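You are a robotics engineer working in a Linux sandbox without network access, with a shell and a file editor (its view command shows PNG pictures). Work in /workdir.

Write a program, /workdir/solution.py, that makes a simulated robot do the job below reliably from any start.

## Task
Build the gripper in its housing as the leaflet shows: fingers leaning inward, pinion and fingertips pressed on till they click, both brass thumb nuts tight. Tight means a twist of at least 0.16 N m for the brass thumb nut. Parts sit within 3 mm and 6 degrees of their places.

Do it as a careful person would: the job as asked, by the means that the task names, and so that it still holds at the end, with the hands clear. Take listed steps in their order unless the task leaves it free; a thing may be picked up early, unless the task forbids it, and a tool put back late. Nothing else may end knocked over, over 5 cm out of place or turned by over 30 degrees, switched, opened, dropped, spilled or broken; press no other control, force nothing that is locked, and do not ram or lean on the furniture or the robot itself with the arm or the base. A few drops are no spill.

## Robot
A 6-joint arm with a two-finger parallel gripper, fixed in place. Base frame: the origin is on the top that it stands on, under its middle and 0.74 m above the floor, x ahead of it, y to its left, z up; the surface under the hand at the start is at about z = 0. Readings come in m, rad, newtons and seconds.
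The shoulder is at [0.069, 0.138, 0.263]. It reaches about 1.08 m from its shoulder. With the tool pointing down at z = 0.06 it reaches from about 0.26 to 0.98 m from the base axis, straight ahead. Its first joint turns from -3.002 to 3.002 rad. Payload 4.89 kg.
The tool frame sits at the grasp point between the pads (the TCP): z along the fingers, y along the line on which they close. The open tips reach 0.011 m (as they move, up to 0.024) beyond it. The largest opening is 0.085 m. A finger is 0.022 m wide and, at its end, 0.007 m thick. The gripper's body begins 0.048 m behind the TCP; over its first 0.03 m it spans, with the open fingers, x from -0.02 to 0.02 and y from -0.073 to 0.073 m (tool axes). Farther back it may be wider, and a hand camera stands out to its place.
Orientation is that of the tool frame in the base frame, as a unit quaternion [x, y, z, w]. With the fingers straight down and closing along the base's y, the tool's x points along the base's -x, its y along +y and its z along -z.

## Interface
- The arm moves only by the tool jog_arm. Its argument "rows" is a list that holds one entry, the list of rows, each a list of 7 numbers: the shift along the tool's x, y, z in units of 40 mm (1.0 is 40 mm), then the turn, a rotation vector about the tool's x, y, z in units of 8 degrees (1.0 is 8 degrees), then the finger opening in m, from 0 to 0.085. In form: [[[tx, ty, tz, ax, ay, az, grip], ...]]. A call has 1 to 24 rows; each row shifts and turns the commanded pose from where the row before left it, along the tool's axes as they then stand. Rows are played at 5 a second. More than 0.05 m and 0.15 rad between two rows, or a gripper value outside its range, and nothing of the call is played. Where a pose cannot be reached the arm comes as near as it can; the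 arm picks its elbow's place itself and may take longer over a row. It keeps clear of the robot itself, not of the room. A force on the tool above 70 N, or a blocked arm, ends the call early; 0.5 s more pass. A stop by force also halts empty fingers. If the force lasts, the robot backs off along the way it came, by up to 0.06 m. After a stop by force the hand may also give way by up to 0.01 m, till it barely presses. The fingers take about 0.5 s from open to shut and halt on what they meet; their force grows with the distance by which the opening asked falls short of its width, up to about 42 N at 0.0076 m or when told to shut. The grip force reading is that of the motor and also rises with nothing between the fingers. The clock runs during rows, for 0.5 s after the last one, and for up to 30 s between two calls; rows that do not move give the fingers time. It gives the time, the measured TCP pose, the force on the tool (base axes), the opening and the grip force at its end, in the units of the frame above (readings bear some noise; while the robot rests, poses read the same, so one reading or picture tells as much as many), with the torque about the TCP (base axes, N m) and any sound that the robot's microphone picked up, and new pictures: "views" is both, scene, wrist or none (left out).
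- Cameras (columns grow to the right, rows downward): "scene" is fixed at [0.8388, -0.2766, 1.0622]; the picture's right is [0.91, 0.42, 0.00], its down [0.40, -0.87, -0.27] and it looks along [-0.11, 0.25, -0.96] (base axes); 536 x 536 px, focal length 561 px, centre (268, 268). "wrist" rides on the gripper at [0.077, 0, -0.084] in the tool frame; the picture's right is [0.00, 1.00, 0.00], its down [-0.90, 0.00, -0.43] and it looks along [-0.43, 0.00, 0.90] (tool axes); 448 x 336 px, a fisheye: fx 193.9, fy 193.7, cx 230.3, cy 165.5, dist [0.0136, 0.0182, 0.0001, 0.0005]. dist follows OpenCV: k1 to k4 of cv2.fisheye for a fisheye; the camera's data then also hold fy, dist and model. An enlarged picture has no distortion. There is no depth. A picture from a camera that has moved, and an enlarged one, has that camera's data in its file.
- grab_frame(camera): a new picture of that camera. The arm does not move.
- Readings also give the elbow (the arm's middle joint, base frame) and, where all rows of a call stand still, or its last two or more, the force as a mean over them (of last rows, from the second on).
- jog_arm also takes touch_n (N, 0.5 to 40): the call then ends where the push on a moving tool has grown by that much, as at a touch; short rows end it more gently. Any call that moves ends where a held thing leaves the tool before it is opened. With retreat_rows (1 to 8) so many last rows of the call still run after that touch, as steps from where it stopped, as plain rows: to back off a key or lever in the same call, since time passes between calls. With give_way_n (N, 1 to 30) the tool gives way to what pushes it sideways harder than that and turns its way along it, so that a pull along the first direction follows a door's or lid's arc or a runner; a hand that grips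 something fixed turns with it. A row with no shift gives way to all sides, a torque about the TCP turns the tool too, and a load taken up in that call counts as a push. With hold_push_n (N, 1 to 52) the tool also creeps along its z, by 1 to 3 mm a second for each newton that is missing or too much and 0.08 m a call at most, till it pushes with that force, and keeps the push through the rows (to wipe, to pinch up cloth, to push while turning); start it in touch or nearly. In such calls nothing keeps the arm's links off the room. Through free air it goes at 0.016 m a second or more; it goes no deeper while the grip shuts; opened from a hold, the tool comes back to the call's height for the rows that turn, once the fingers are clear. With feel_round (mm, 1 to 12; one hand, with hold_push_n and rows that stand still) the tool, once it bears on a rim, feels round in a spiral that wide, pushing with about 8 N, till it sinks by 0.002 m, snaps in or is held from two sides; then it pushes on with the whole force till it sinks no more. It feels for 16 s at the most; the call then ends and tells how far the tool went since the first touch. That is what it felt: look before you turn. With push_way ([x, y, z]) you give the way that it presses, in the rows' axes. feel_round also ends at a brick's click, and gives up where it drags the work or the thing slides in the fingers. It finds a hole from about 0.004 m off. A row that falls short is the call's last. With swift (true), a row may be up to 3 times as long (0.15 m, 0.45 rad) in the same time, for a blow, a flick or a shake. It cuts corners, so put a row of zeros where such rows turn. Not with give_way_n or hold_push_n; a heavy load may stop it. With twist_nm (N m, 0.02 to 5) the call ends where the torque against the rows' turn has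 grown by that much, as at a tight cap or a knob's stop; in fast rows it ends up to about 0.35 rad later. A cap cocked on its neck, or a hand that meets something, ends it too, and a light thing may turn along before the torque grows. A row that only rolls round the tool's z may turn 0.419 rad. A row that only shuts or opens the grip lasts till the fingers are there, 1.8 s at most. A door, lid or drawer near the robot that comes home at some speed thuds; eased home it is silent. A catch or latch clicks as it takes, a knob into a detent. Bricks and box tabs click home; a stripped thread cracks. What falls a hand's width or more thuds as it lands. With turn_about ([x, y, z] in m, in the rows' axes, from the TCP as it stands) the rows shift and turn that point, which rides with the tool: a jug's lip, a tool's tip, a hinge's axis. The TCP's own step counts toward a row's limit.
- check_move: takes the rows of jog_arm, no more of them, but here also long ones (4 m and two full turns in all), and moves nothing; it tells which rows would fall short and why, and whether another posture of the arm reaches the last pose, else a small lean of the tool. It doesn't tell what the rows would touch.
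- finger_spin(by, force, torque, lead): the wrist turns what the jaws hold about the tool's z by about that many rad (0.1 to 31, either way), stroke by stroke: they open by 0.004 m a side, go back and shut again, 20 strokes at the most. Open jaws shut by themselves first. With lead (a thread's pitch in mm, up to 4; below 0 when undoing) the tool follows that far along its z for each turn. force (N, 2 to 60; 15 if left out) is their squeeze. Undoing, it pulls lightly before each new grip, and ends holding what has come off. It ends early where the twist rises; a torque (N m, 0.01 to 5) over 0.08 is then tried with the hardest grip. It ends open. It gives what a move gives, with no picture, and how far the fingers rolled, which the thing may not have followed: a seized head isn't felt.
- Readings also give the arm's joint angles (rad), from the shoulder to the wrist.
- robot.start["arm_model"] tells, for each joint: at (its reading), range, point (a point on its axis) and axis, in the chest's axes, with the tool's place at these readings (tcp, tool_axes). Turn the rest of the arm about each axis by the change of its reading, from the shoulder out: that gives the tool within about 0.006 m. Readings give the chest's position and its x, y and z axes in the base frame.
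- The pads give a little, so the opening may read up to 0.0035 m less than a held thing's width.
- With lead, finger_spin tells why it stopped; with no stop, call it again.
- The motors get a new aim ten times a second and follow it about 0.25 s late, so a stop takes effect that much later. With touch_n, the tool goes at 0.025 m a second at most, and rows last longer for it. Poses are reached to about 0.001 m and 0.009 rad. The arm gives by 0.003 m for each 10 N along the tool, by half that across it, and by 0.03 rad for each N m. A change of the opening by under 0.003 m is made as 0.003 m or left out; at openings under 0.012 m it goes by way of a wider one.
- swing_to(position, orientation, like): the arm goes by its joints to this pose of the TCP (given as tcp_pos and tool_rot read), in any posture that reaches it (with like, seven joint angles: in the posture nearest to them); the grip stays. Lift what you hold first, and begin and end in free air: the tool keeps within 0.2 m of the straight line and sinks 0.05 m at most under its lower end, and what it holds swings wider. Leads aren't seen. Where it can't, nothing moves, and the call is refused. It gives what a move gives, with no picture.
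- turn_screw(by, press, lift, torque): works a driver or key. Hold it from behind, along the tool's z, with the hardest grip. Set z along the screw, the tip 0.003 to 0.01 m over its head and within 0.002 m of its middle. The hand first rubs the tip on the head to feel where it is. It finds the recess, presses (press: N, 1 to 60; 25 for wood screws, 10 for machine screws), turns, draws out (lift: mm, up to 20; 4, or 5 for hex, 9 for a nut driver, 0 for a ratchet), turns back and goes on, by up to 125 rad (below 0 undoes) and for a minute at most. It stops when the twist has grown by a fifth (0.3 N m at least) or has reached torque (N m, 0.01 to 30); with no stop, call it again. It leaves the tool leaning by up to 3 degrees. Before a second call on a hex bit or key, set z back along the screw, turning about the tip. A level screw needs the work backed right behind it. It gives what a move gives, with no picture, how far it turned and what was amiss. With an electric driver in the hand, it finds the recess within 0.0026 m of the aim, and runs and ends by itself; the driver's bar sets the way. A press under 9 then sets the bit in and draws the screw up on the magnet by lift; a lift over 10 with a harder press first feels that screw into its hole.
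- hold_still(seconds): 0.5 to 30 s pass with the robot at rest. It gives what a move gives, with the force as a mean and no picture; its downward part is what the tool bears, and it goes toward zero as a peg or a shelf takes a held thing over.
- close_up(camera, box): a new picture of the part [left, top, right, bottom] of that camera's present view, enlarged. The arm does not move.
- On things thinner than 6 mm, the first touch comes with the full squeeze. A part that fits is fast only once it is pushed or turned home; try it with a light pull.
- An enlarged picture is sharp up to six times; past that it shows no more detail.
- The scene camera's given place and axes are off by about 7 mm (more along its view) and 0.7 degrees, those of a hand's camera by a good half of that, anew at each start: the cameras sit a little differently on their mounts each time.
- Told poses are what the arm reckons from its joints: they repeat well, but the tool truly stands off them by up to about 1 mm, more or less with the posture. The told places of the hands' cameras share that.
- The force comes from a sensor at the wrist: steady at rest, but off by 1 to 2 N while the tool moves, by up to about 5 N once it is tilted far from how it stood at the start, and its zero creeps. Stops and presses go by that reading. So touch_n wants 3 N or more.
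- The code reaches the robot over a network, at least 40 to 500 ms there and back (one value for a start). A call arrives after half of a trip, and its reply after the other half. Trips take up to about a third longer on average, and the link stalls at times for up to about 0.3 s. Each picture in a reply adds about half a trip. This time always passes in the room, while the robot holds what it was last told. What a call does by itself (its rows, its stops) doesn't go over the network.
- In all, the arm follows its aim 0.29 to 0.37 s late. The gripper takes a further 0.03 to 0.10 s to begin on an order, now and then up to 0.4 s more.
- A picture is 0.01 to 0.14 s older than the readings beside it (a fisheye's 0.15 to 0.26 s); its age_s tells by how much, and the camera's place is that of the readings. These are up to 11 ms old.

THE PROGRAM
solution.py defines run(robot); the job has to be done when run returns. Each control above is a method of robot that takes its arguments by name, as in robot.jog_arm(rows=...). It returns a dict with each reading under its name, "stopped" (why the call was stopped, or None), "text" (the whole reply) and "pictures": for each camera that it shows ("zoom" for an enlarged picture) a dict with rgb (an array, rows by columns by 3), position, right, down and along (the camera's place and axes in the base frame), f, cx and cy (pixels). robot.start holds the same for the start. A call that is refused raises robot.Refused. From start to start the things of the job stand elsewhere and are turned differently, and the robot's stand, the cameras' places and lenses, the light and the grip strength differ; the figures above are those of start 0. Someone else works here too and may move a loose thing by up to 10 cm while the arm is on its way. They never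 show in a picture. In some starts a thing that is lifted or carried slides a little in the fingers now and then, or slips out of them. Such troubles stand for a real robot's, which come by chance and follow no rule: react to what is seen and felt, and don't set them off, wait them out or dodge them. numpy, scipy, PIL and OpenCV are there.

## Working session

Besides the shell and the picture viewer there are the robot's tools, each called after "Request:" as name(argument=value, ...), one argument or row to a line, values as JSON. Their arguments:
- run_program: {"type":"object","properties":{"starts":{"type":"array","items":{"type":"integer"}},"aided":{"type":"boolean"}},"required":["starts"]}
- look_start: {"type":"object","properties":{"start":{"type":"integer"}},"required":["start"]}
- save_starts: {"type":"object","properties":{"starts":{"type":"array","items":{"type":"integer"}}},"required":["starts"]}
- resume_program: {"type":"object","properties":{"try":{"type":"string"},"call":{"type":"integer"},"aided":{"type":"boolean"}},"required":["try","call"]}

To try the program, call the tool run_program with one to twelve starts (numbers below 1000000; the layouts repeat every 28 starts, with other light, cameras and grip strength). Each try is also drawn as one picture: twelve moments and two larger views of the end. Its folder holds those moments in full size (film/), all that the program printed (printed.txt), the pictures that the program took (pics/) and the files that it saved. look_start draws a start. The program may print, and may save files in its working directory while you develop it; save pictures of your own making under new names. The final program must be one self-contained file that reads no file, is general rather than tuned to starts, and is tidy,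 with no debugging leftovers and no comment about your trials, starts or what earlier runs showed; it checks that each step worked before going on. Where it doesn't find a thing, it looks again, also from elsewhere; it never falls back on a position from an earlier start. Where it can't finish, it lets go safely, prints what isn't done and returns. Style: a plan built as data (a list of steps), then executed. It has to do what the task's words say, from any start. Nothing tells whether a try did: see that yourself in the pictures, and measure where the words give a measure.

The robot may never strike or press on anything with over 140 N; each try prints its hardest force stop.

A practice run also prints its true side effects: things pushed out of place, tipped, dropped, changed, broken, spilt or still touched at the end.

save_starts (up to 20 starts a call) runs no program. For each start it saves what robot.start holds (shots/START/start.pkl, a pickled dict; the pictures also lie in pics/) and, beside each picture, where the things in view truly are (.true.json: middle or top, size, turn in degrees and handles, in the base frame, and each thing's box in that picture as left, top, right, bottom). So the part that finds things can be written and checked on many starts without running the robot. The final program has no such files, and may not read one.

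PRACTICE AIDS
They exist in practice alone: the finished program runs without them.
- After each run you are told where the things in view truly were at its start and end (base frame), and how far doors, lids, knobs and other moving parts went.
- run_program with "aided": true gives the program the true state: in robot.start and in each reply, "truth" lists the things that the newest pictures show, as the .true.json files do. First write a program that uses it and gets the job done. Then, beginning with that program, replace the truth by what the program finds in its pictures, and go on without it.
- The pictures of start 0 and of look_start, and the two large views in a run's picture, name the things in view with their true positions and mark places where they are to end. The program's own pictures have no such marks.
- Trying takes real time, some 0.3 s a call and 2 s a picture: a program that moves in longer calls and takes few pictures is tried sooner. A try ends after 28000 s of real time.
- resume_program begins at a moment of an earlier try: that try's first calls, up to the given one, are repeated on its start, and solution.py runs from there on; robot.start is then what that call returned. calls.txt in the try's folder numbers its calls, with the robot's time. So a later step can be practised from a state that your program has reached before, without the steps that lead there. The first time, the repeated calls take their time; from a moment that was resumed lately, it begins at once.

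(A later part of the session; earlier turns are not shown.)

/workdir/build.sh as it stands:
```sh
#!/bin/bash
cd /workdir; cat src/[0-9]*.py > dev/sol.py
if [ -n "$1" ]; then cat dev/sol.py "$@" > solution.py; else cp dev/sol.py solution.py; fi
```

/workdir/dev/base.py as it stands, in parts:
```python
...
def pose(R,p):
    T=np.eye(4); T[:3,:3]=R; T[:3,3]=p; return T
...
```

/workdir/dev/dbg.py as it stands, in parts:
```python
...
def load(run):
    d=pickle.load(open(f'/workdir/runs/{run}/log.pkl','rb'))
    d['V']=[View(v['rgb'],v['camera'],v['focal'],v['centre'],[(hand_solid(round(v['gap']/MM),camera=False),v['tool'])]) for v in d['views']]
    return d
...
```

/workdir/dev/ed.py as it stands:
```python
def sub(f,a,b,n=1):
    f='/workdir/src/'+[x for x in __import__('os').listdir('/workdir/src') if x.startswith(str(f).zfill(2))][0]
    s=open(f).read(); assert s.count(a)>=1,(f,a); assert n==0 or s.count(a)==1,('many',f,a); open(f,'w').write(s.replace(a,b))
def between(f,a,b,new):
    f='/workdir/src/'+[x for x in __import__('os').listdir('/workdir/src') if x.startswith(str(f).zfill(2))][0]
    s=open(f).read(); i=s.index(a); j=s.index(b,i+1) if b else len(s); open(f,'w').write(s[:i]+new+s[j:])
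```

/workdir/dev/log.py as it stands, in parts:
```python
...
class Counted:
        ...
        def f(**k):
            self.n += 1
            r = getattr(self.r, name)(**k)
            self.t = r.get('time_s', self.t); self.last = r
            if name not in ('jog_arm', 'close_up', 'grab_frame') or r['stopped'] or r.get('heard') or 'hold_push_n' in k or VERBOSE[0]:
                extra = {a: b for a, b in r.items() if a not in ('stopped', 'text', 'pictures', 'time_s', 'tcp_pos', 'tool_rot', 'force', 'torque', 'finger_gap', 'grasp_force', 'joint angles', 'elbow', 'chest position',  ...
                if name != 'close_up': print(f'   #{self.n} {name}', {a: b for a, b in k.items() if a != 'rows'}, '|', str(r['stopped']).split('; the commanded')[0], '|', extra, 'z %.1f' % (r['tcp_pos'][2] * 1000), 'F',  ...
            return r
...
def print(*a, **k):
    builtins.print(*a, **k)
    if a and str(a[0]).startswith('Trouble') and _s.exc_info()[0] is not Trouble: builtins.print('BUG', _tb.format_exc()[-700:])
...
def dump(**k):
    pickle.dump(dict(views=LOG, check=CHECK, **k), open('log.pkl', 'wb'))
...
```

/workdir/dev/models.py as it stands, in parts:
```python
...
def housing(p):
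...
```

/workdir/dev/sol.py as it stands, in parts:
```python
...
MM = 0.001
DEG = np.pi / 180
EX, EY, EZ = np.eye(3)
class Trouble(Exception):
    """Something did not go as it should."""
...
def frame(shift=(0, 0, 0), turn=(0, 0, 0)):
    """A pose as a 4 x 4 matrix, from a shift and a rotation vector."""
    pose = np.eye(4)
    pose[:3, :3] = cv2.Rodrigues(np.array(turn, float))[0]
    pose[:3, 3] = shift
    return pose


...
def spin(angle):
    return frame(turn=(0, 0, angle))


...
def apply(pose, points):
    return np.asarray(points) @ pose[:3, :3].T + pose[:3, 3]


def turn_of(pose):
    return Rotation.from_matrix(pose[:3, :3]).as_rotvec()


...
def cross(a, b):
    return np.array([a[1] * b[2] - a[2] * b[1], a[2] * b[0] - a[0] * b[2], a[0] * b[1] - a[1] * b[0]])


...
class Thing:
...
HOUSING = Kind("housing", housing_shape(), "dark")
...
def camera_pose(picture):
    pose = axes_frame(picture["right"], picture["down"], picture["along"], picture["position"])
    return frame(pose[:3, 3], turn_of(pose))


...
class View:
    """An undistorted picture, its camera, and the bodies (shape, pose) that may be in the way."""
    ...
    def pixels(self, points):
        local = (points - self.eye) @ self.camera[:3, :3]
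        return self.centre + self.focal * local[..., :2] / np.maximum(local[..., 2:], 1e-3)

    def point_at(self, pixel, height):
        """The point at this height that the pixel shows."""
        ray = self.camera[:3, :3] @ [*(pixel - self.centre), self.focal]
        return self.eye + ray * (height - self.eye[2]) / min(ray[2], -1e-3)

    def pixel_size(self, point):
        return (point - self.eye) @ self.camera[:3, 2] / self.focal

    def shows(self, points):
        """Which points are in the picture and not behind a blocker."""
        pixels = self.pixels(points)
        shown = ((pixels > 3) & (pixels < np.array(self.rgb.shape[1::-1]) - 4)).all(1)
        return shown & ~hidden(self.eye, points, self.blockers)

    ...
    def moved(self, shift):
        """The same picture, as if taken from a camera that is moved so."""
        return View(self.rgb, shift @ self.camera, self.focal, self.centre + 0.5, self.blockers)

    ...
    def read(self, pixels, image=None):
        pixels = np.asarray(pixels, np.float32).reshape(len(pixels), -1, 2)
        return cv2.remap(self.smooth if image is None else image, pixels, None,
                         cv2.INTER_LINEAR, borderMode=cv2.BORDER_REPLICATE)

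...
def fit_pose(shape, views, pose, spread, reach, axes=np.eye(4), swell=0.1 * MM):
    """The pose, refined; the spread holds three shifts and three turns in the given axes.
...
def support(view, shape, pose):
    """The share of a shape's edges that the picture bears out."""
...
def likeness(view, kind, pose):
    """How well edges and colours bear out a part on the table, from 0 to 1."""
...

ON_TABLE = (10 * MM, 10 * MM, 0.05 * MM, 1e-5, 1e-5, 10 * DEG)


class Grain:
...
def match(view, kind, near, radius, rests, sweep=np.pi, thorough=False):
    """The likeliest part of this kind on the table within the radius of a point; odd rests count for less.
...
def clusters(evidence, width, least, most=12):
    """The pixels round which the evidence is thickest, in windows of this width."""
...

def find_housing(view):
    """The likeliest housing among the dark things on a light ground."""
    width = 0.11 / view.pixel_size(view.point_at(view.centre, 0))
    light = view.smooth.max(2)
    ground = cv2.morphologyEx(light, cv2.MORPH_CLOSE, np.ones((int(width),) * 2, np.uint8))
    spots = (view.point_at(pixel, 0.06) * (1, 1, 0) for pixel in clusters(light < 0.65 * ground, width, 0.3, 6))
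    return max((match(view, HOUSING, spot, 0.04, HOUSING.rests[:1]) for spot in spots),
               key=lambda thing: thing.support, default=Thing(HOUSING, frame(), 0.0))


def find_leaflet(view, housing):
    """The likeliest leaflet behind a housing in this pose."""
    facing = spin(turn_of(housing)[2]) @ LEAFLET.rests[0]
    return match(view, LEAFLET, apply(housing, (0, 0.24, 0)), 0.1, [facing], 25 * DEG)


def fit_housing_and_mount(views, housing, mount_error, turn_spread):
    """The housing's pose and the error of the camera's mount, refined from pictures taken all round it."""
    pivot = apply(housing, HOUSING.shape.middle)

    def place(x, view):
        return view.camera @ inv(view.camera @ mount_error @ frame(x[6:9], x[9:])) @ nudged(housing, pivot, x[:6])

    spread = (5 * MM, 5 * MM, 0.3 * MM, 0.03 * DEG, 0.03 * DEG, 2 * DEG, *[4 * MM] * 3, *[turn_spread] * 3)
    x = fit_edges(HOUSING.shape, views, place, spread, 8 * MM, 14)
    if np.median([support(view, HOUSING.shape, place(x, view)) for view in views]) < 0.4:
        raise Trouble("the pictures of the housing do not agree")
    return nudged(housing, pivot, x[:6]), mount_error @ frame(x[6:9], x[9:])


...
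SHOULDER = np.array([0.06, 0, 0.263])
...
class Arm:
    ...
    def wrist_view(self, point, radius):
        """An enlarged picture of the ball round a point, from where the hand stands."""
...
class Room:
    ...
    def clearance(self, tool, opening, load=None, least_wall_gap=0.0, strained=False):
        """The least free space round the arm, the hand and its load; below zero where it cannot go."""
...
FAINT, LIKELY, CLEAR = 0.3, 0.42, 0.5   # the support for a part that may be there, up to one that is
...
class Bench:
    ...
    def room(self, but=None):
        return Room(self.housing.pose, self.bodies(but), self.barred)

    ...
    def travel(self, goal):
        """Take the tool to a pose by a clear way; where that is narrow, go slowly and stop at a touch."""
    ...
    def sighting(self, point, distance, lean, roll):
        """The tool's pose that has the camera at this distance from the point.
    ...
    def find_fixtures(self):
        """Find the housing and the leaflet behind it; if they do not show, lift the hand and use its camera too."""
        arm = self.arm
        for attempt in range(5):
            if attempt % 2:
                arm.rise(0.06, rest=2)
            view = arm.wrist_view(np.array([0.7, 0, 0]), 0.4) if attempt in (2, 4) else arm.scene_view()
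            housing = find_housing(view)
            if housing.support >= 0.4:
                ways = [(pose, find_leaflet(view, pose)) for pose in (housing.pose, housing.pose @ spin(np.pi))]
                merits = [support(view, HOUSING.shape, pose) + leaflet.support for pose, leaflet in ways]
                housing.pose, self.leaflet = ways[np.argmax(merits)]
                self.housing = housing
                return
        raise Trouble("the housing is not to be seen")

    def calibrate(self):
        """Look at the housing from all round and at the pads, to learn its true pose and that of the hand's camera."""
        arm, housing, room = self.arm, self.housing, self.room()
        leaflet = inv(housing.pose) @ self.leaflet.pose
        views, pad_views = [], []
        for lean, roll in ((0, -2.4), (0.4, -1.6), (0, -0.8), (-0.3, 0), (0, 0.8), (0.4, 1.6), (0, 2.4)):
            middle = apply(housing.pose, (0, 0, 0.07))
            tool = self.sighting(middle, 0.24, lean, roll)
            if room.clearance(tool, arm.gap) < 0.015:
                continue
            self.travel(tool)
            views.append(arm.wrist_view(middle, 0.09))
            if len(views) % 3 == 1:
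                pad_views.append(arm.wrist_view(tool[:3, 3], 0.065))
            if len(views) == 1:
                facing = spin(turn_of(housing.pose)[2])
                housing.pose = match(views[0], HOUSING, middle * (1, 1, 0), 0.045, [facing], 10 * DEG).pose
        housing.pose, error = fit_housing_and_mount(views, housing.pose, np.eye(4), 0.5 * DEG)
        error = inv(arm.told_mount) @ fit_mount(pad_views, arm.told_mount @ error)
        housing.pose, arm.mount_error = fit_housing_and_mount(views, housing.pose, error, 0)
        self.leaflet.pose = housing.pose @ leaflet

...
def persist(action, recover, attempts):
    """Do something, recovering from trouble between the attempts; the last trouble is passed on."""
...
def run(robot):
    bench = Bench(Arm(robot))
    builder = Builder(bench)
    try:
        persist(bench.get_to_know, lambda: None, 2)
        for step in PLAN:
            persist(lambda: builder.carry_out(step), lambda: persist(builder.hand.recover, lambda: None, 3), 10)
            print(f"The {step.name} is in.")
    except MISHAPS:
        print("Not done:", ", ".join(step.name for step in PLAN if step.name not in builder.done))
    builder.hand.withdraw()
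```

```bash
cd /workdir/dev; cat > t52.py <<'E'
from dbg import *
import os
HL=pickle.load(open('HL28.pkl','rb')); part=int(sys.argv[1]); out={}
ids=sorted(int(x) for x in os.listdir('/workdir/shots'))[::-1][part::2]
T0=time.time()
for s in ids:
    if time.time()-T0>520: break
    st=pickle.load(open(f'/workdir/shots/{s}/start.pkl','rb')); H,L=HL[s%28]
    p=st['pictures']['scene']; v=View(p['rgb'],camera_pose(p),p['f'],(p['cx'],p['cy']))
    width = 0.11 / v.pixel_size(v.point_at(v.centre, 0)); light=v.smooth.max(2)
    ground = cv2.morphologyEx(light, cv2.MORPH_CLOSE, np.ones((int(width),) * 2, np.uint8))
    rows=[]
    for n,px in enumerate(clusters(light<0.65*ground,width,0.3,12)):
        sp=v.point_at(px,0.06)*(1,1,0)
        if not 0.4<norm((sp-SHOULDER)[:2])<1.1 or sp[0]<-0.2: continue
        t=match(v,HOUSING,sp,0.04,HOUSING.rests[:1])
        p2=fit_pose(HOUSING.shape,[v],t.pose,(10*MM,10*MM,15*MM,0.7*DEG,0.7*DEG,3*DEG),5*MM)
        true=norm((t.pose-H)[:2,3])<0.05
        ls=[find_leaflet(v,q).support for q in (t.pose,t.pose@spin(np.pi))] if t.support>0.2 else [0,0]
        if true and t.pose[:2,0]@H[:2,0]<0: ls=ls[::-1]
        rows.append((n,true,t.support,likeness(v,HOUSING,p2),*ls,norm((t.pose-H)[:2,3]),np.arcsin(np.cross(t.pose[:3,0],H[:3,0])[2])/DEG,norm((sp-SHOULDER)[:2])))
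    out[s]=np.array(rows,float).reshape(-1,9)
pickle.dump(out,open(f'/tmp/hs{part}.pkl','wb')); print(len(out),len(ids))
E
(timeout 575 python t52.py 0 > /tmp/h0.txt 2>&1 &); timeout 575 python t52.py 1; sleep 10; cat /tmp/h0.txt; cat > t53.py <<'E'
from dbg import *
D={}
for p in (0,1): D.update(pickle.load(open(f'/tmp/hs{p}.pkl','rb')))
R=[]
for s,a in D.items():
    t=a[a[:,1]==1]; f=a[a[:,1]==0]
    if not len(t): print('missed',s,a); continue
    t=t[t[:,2].argmax()]; f=f[f[:,2].argmax()] if len(f) else np.zeros(9)
    R.append([s,*t[[0,2,3,4,5,6,7,8]],*f[[2,3]],f[4:6].max()])
R=np.array(R); print('start n q q6 Lright Lwrong dist yaw reach | false q q6 L'); print(R[np.argsort(R[:,2])[:10]]); print(R[np.argsort(-R[:,9])[:6]]); print(R[np.argsort(R[:,4]-R[:,5])[:6]]); print(R.min(0)); print(R.max(0))
E
python t53.py
```

```text
35 95
36 95
start n q q6 Lright Lwrong dist yaw reach | false q q6 L
[[2047.      2.      0.38    0.58    0.37    0.18    0.01    1.16    0.73    0.19    0.19    0.  ]
 [2018.      0.      0.42    0.62    0.52    0.11    0.     -0.64    0.7     0.22    0.21    0.14]
 [2016.      0.      0.54    0.66    0.47    0.17    0.02    1.88    0.72    0.19    0.19    0.  ]
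 [2045.      0.      0.56    0.67    0.22    0.15    0.02    1.63    0.68    0.18    0.18    0.  ]
 [2041.      0.      0.57    0.66    0.38    0.02    0.01   -0.14    0.68    0.19    0.21    0.  ]
 [2072.      0.      0.59    0.65    0.34    0.13    0.01    1.1     0.71    0.14    0.14    0.  ]
 [2058.      0.      0.61    0.61    0.37    0.18    0.      0.44    0.69    0.18    0.18    0.  ]
 [2050.      0.      0.62    0.65    0.33    0.11    0.01   -0.01    0.73    0.2     0.21    0.21]
 [2076.      0.      0.62    0.68    0.43    0.15    0.02   -0.1     0.74    0.26    0.27    0.05]
 [2071.      2.      0.62    0.61    0.31    0.06    0.      0.44    0.8     0.19    0.19    0.  ]]
[[2029.      1.      0.63    0.62    0.48    0.16    0.02    0.53    0.66    0.35    0.35    0.05]
 [2079.      1.      0.65    0.62    0.5     0.17    0.03   -0.      0.71    0.35    0.36    0.11]
 [2053.      0.      0.65    0.65    0.46    0.19    0.01    0.07    0.68    0.3     0.3     0.07]
 [2040.      0.      0.7     0.68    0.43    0.15    0.01    0.67    0.69    0.28    0.33    0.4 ]
 [2031.      0.      0.63    0.62    0.5     0.19    0.01   -0.7     0.73    0.28    0.28    0.13]
 [2046.      0.      0.65    0.72    0.42    0.1     0.01   -0.31    0.68    0.28    0.27    0.07]]
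[[2065.      0.      0.62    0.61    0.37    0.31    0.01    0.93    0.7     0.18    0.17    0.  ]
 [2045.      0.      0.56    0.67    0.22    0.15    0.02    1.63    0.68    0.18    0.18    0.  ]
 [2056.      0.      0.63    0.64    0.24    0.14    0.03    0.21    0.7     0.2     0.2     0.  ]
 [2009.      0.      0.65    0.65    0.28    0.13    0.01    0.61    0.7     0.14    0.14    0.  ]
 [2049.      0.      0.66    0.65    0.36    0.2     0.01   -1.42    0.69    0.22    0.21    0.15]
 [2060.      1.      0.68    0.69    0.26    0.11    0.01    0.05    0.68    0.25    0.25    0.2 ]]
[2009.      0.      0.38    0.58    0.22    0.02    0.     -1.42    0.61    0.1     0.11    0.  ]
[2079.      6.      0.71    0.72    0.53    0.31    0.03    1.88    0.81    0.35    0.36    0.48]
```

```bash
cd /workdir/dev; cat > /tmp/e1.py <<'E'
from ed import *
between(30,"def find_housing(view):","def find_leaflet",'''def find_housing(view):
    """The likeliest housing among the dark things in the arm's reach, and the view with its camera set right by it."""
    width = 0.11 / view.pixel_size(view.point_at(view.centre, 0))
    light = view.smooth.max(2)
    ground = cv2.morphologyEx(light, cv2.MORPH_CLOSE, np.ones((int(width),) * 2, np.uint8))
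    found = [(Thing(HOUSING, frame(), 0.0), view)]
    for pixel in clusters(light < 0.65 * ground, width, 0.3, 16):
        spot = view.point_at(pixel, 0.06) * (1, 1, 0)
        if 0.4 < norm(spot) < 1.1 and spot[0] > -0.3:
            pose = match(view, HOUSING, spot, 0.04, HOUSING.rests[:1]).pose
            seen = fit_pose(HOUSING.shape, [view], pose, SEEN_FROM_AFAR, 5 * MM)
            found.append((Thing(HOUSING, pose, likeness(view, HOUSING, seen)), view.moved(pose @ inv(seen))))
    return max(found, key=lambda pair: pair[0].support)


''')
sub(30,'''ON_TABLE = (10 * MM, 10 * MM, 0.05 * MM, 1e-5, 1e-5, 10 * DEG)
''','''ON_TABLE = (10 * MM, 10 * MM, 0.05 * MM, 1e-5, 1e-5, 10 * DEG)
SEEN_FROM_AFAR = (10 * MM, 10 * MM, 15 * MM, 0.7 * DEG, 0.7 * DEG, 3 * DEG)
''')
sub(30,'''def fit_housing_and_mount(''','''def guess_housing_and_mount(views, sights):
    """The housing's pose and the camera's sideways shift on its mount, from where each picture shows the housing."""
    rows, sides = [], []
    for view, sight in zip(views, sights):
        across = view.camera[:2, :2].T
        rows.append(sight.support ** 2 * np.c_[across, -np.eye(2)])
        sides.append(sight.support ** 2 * across @ sight.pose[:2, 3])
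    x, y, right, down = np.linalg.lstsq(np.vstack(rows), np.concatenate(sides))[0]
    best = max(sights, key=lambda sight: sight.support)
    return frame((x, y, 0), turn_of(best.pose)), frame((right, down, 0))


def fit_housing_and_mount(''')
sub(70,'''            housing = find_housing(view)
            if housing.support >= 0.4:
''','''            housing, view = find_housing(view)
            if housing.support >= 0.47:
''')
between(70,"        leaflet = inv(housing.pose) @ self.leaflet.pose\n","        error = inv(arm.told_mount)",'''        leaflet, facing = inv(housing.pose) @ self.leaflet.pose, spin(turn_of(housing.pose)[2])
        views, sights, pad_views = [], [], []
        for lean, roll in ((0, -2.4), (0.4, -1.6), (0, -0.8), (-0.3, 0), (0, 0.8), (0.4, 1.6), (0, 2.4)):
            foot = np.mean([sight.pose[:3, 3] for sight in (housing, *sights[-2:])], 0)
            tool = self.sighting(foot + 0.07 * EZ, 0.24, lean, roll)
            if room.clearance(tool, arm.gap) < 0.015:
                continue
            self.travel(tool)
            view = arm.wrist_view(foot + 0.07 * EZ, 0.095)
            sight = match(view, HOUSING, foot * (1, 1, 0), 0.05, [facing], 10 * DEG)
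            if sight.support > FAINT:
                views.append(view)
                sights.append(sight)
            if len(views) % 3 == 1:
                pad_views.append(arm.wrist_view(tool[:3, 3], 0.065))
        if len(views) < 4:
            raise Trouble("the housing does not show from close by")
        housing.pose, error = fit_housing_and_mount(views, *guess_housing_and_mount(views, sights), 0.5 * DEG)
''')
sub(90,"persist(bench.get_to_know, lambda: None, 2)","persist(bench.get_to_know, lambda: None, 3)")
E
python -c "exec(open('/tmp/e1.py').read())"; cd ..; ./build.sh dev/log.py; cd dev; python lint.py; cat > t54.py <<'E'
from dbg import *
import glob,os
runs=['056_start115']+[os.path.basename(r) for r in sorted(glob.glob('../runs/05[2346]*'))if '113' not in r and '115' not in r]
for r in runs[int(sys.argv[1])::2]:
    d=load(r); idx=[i for i,m in enumerate(d['views']) if m['tag'].startswith('calibrate')][:10]
    H=d['H']; views=[d['V'][i] for i in idx if d['V'][i].shows(apply(H,[(0,0,0.08)]))[0] and abs(d['V'][i].pixels(apply(H,[(0,0,0.07)]))-224).max()<90]
    t0=time.time(); off=np.random.normal(0,0.012,3)*(1,1,0)
    sights=[match(v,HOUSING,H[:3,3]*(1,1,0)+off,0.05,[spin(turn_of(H)[2]+0.03)],10*DEG) for v in views]
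    h,e=guess_housing_and_mount(views,sights); h2,e2=fit_housing_and_mount(views,h,e,0.5*DEG)
    sup=lambda p: np.array([support(v.moved(v.camera@e2@inv(v.camera)),HOUSING.shape,p) for v in views])
    print(r,len(views),np.array([s.support for s in sights]),'guess off',(h-h2)[:2,3]/MM,e[:2,3]/MM,'fit',(h2-H)[:3,3]/MM,e2[:3,3]/MM,turn_of(e2)/DEG,'%.2f flipped %.2f'%(sup(h2).mean(),sup(h2@spin(np.pi)).mean()),'%.0fs'%(time.time()-t0),flush=True)
E
(timeout 400 python t54.py 0 > /tmp/h0.txt 2>&1 &); timeout 400 python t54.py 1; sleep 15; cat /tmp/h0.txt
```

```text
stored only set()
unknown attr set()
long [] lines 2267
052_start80 7 [0.48 0.56 0.47 0.45 0.49 0.46 0.47] guess off [ 0.77 -0.19] [-2.73 -5.54] fit [ 0.01 -0.01 -0.07] [-3.37 -4.16  0.65] [0.3  0.08 0.4 ] 0.81 flipped 0.76 6s
052_start82 7 [0.46 0.82 0.5  0.56 0.46 0.34 0.32] guess off [0.17 0.1 ] [ 3.63 -1.43] fit [-0.07 -0.02  0.03] [ 1.8  -1.4  -3.03] [-0.09  0.34  0.41] 0.85 flipped 0.80 5s
053_start79 7 [0.65 0.27 0.29 0.46 0.38 0.33 0.47] guess off [-0.14  1.85] [ 2.52 -0.64] fit [ 0.01 -0.03 -0.01] [ 3.56 -0.73  0.56] [ 0.32 -0.07 -0.42] 0.84 flipped 0.78 6s
054_start101 7 [0.32 0.28 0.3  0.25 0.28 0.29 0.39] guess off [0.08 0.1 ] [-1.06 -1.28] fit [-0.01  0.01  0.01] [ 0.63  0.81 -5.19] [ 0.16 -0.43  0.3 ] 0.83 flipped 0.78 6s
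054_start110 7 [0.44 0.63 0.48 0.62 0.37 0.37 0.47] guess off [0.16 0.02] [3.07 1.39] fit [-0.02  0.01 -0.02] [ 1.6   1.67 -2.3 ] [-0.1   0.31  0.22] 0.84 flipped 0.78 5s
056_start111 6 [0.63 0.7  0.56 0.55 0.51 0.52] guess off [ 0.23 -0.02] [-2.32 -0.09] fit [ 0.01 -0.   -0.14] [-1.68  0.92  1.91] [ 0.25  0.01 -0.66] 0.84 flipped 0.79 4s
056_start116 7 [0.94 0.75 0.92 0.73 0.78 0.76 0.79] guess off [-0.02 -0.09] [ 0.66 -4.86] fit [ 0.03 -0.02 -0.09] [-0.01 -3.19 -2.2 ] [ 0.35  0.26 -0.41] 0.85 flipped 0.79 5s
056_start118 7 [0.56 0.56 0.6  0.53 0.61 0.55 0.57] guess off [-0.17 -0.05] [-0.24  1.6 ] fit [-0.01 -0.02  0.1 ] [-0.05  0.88  3.01] [-0.04 -0.09  0.16] 0.82 flipped 0.77 5s
056_start115 7 [0.38 0.66 0.42 0.33 0.33 0.3  0.57] guess off [ 0.15 -0.15] [-2.79  5.7 ] fit [-0.45  7.4   0.72] [-3.33  5.94  5.59] [ 0.16  0.2  -0.28] 0.75 flipped 0.70 6s
052_start81 7 [0.23 0.47 0.32 0.37 0.37 0.27 0.32] guess off [1.9  1.02] [-2.46 -0.09] fit [-0.01 -0.    0.13] [-1.82 -3.09  3.13] [-0.23 -0.11  0.16] 0.82 flipped 0.76 7s
052_start83 6 [0.24 0.29 0.27 0.25 0.27 0.21] guess off [-0.61 -0.1 ] [-1.03 -1.27] fit [ 0.01 -0.04  0.14] [-0.13  0.14 -8.96] [-0.04 -0.05 -0.6 ] 0.82 flipped 0.77 5s
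054_start100 7 [0.33 0.27 0.48 0.58 0.44 0.3  0.34] guess off [-0.34 -0.07] [-2.76 -0.35] fit [-0.03  0.    0.04] [-1.38 -0.76  4.16] [ 0.23 -0.32  0.04] 0.86 flipped 0.81 7s
054_start105 7 [0.33 0.26 0.28 0.31 0.31 0.3  0.29] guess off [-0.11  0.12] [0.51 1.63] fit [ 0.    0.03 -0.12] [ 0.11  2.1  -6.11] [-0.37 -0.02  0.59] 0.80 flipped 0.75 5s
054_start86 7 [0.28 0.43 0.34 0.4  0.35 0.36 0.33] guess off [ 1.67 -0.91] [-4.35  4.29] fit [-0.03 -0.02  0.2 ] [-4.22  0.84  5.33] [-0.38 -0.07 -0.16] 0.74 flipped 0.70 4s
056_start112 7 [0.3  0.33 0.38 0.44 0.37 0.3  0.34] guess off [-0.06  0.19] [ 0.72 -0.49] fit [ 0.02 -0.02 -0.11] [ 1.5   0.   -5.08] [-0.21 -0.14 -0.17] 0.83 flipped 0.78 3s
056_start117 7 [0.29 0.36 0.29 0.29 0.3  0.3  0.28] guess off [ 0.44 -0.67] [1.   1.69] fit [ 0.03 -0.01 -0.13] [-0.14  2.15  7.51] [ 0.5   0.34 -0.28] 0.85 flipped 0.79 3s
056_start119 7 [0.27 0.31 0.37 0.33 0.24 0.26 0.28] guess off [0.21 0.18] [ 0.45 -0.22] fit [-0.02 -0.01  0.05] [-0.71 -3.79  6.43] [-0.46  0.37 -0.14] 0.82 flipped 0.76 3s
```

```bash
cd /workdir && ls && wc -l src/*
```

```text
build.sh
dev
mont.py
pics
resume.py
runs
shots
solution.py
src
start0
    91 src/00_head.py
   222 src/10_shapes.py
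   117 src/20_kinds.py
   448 src/30_vision.py
   100 src/40_body.py
    97 src/50_arm.py
   142 src/60_room.py
   268 src/65_grips.py
   271 src/70_bench.py
    32 src/75_plan.py
   451 src/80_work.py
    28 src/90_run.py
  2267 total
```

```bash
cd /workdir && cat src/60_room.py
```

```text
# ---------------------------------------------------------------- keeping clear

HOVER = 0.05        # the hand waits this high over a part
CRUISE = 0.075      # on long ways it passes over the tallest part, wherever that may be
DOUBT = 0.06        # the hand's outline is less sure by this much for each metre behind the TCP


def lowest_of(solid, poses, doubt=0.0):
    """The height of a solid's lowest point in one pose or several, less the doubt for each metre behind its origin."""
    heights = poses[..., 2, :3] @ solid.corners.T - doubt * np.maximum(-solid.corners[:, 2], 0)
    return heights.min(-1) + poses[..., 2, 3]


class Room:
    """The bench and the bodies (shape, pose) on it, for telling where the arm may go.

    Barred are the tool's poses that it could not get to, although they seemed free.
    """

    def __init__(self, housing, bodies, barred=()):
        self.housing, self.table, self.barred = housing, housing[2, 3], barred
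        self.margin = 0.0
        self.backward = unit(housing[:3, 1] * (1, 1, 0))
        # A robot that stands close to the wall may come as near to it as its own shoulder must.
        self.wall = max(self.backward @ housing[:3, 3] + WALL,
                        self.backward @ SHOULDER + UPPER_ARM_SIDESTEP + LINK_RADII[0] + MM)
        self.bodies = [*bodies, (NEXT_KIT, housing), (STAND, np.eye(4))]
        self.points = np.vstack([apply(pose, shape.cloud) for shape, pose in self.bodies])
        self.owners = np.repeat(range(len(self.bodies)), [len(shape.cloud) for shape, _ in self.bodies])
        self.tree = KDTree(self.points)

    def with_margin(self, margin):
        """The same room, in which the hand wants so much more space, and more still when it leans."""
        room = copy(self)
        room.margin = margin
        return room

    def bars(self, tool):
        return any(distance < 8 * MM and angle < 8 * DEG for distance, angle in map(partial(apart, tool), self.barred))

    def gap_to(self, solid, pose, doubt=0.0):
        """The free space round a solid, up to 3 cm, less the doubt for each metre behind its origin."""
        near = self.tree.query_ball_point(apply(pose, solid.middle), solid.radius + 0.03)
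        local = apply(inv(pose), self.points[near])
        local = local[((local > solid.corners.min(0) - 0.04) & (local < solid.corners.max(0) + 0.04)).all(1)]
        gap = np.min(solid.distance(local) - doubt * np.maximum(-local[:, 2], 0), initial=0.03)
        if 0 < gap < 0.012:
            corners = apply(pose, solid.corners)
            distances, nearest = self.tree.query(corners, distance_upper_bound=0.012)
            for owner in np.unique(self.owners[nearest[distances < 0.012]]):
                shape, place = self.bodies[owner]
                gap = min(gap, shape.distance(apply(inv(place), corners)).min())
        return gap

    def height_of(self, solid, pose, doubt=0.0):
        return lowest_of(solid, pose, doubt) - self.table

    def wall_gap(self, tool):
        links = arm_points(tool, strained=True)
        if links is None:
            return -1.0
        hand = apply(tool, hand_solid(round(WIDEST / MM)).corners)
        return self.wall - max((links @ self.backward + LINK_RADII).max(), (hand @ self.backward).max() + 0.01)

    def clearance(self, tool, opening, load=None, least_wall_gap=0.0, strained=False):
        """The least free space round the arm, the hand and its load; below zero where it cannot go."""
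        links, hand = arm_points(tool, strained), hand_solid(round(opening / MM))
        if links is None or self.wall_gap(tool) < least_wall_gap:
            return -1.0
        links_free = np.minimum(self.tree.query(links, distance_upper_bound=0.1)[0], links[:, 2] - self.table)
        gaps = [(links_free - LINK_RADII).min() - 0.01, self.height_of(hand, tool, DOUBT),
                self.gap_to(hand, tool, DOUBT) - self.margin * (1 + 2 * tilt_of(tool))]
        if load:
            gaps += [gap(load.kind.shape, tool @ load.pose) for gap in (self.gap_to, self.height_of)]
        return min(gaps)

    def clear_down_to(self, tool, openings):
        """The least free space round the hand as it comes straight down to this pose."""
        least = np.inf
        for height, opening in product((0, HOVER, HOVER / 2), openings):
            least = min(least, self.clearance(raised(tool, height), opening))
            if least < 0:
                break
        return least

    def way_up(self, tool, opening, load):
        """The poses by which to lift a load; one that lies under the housing's edge is first drawn out."""
        shape, poses = load.kind.shape, [raised(tool, 4 * MM)]
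        outward = frame(5 * MM * unit((tool - self.housing)[:3, 3] * (1, 1, 0)))

        def is_overhung(pose):
            points = apply(inv(self.housing) @ pose @ load.pose, shape.cloud)
            return any(HOUSING.shape.distance(points + up * EZ).min() < 7 * MM for up in np.arange(0.02, 0.09, 0.01))

        on_table = self.height_of(shape, tool @ load.pose) < 3 * MM
        while on_table and is_overhung(poses[-1]) and self.clearance(outward @ poses[-1], opening, load) > MM:
            poses.append(outward @ poses[-1])
        return [poses[0], poses[-1], raised(poses[-1], HOVER)] if poses[1:] else [raised(tool, HOVER)]

    def plain_route(self, start, goal, opening, load):
        """The lowest clear way up, across and down, as poses; None where there is none."""
        free = partial(self.clearance, opening=opening, load=load, strained=True,
                       least_wall_gap=np.clip(self.wall_gap(start), -0.03, -3 * MM))

        def clear(poses, needed):
            return all(free(pose) >= needed for pose in poses)

        least = np.clip(min(free(start), free(goal)) - MM, -5 * MM, 15 * MM)
        lowest = max(start[2, 3], goal[2, 3])
        if apart(start, goal)[0] > 0.08:
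            hanging = apply(start @ load.pose, load.kind.shape.corners)[:, 2].min() if load else start[2, 3] - 0.025
            lowest = max(lowest, self.table + CRUISE + start[2, 3] - hanging)
        for across, height in product(sorted({15 * MM, least})[::-1], np.arange(lowest, max(lowest, 0.4) + 0.01, 0.02)):
            corners = [start, *(within_reach(raised(end, height - end[2, 3])) for end in (start, goal)), goal]
            legs = [line(a, b) if max(apart(a, b)) > 1e-4 else [] for a, b in zip(corners, corners[1:])]
            if clear(legs[1], across) and clear(legs[0] + legs[2], min(least, 5 * MM)):
                return [pose for leg in legs for pose in leg + leg[-1:]]
        return None

    def route(self, start, goal, opening, load=None):
        """A clear way, if need be by first stretching the arm out ahead."""
        poses = self.plain_route(start, goal, opening, load)
        if poses is not None:
            return poses
        elbow_axis, _ = wrist_axes(start[:3, 3], start[:3, 2])
        ahead = 0.5 * cross(elbow_axis, EZ) + SIDESTEP * elbow_axis + 0.08 * EZ
        for turn in sorted(np.arange(-40, 41, 2) * DEG, key=abs):
            via = rolled(SHOULDER + apply(spin(turn), ahead), -EZ, roll_of(start))
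            first = self.plain_route(start, via, opening, load)
            second = first and self.plain_route(via, goal, opening, load)
            if second:
                return first + second
        return None


def within_reach(tool):
    """The pose, drawn in toward the shoulder as far as the arm needs."""
    inward = unit((SHOULDER - tool[:3, 3]) * (1, 1, 0))
    nearer = (frame(shift * inward) @ tool for shift in np.arange(0, 0.2, 0.01))
    return next((pose for pose in nearer if arm_points(pose) is not None), tool)
```

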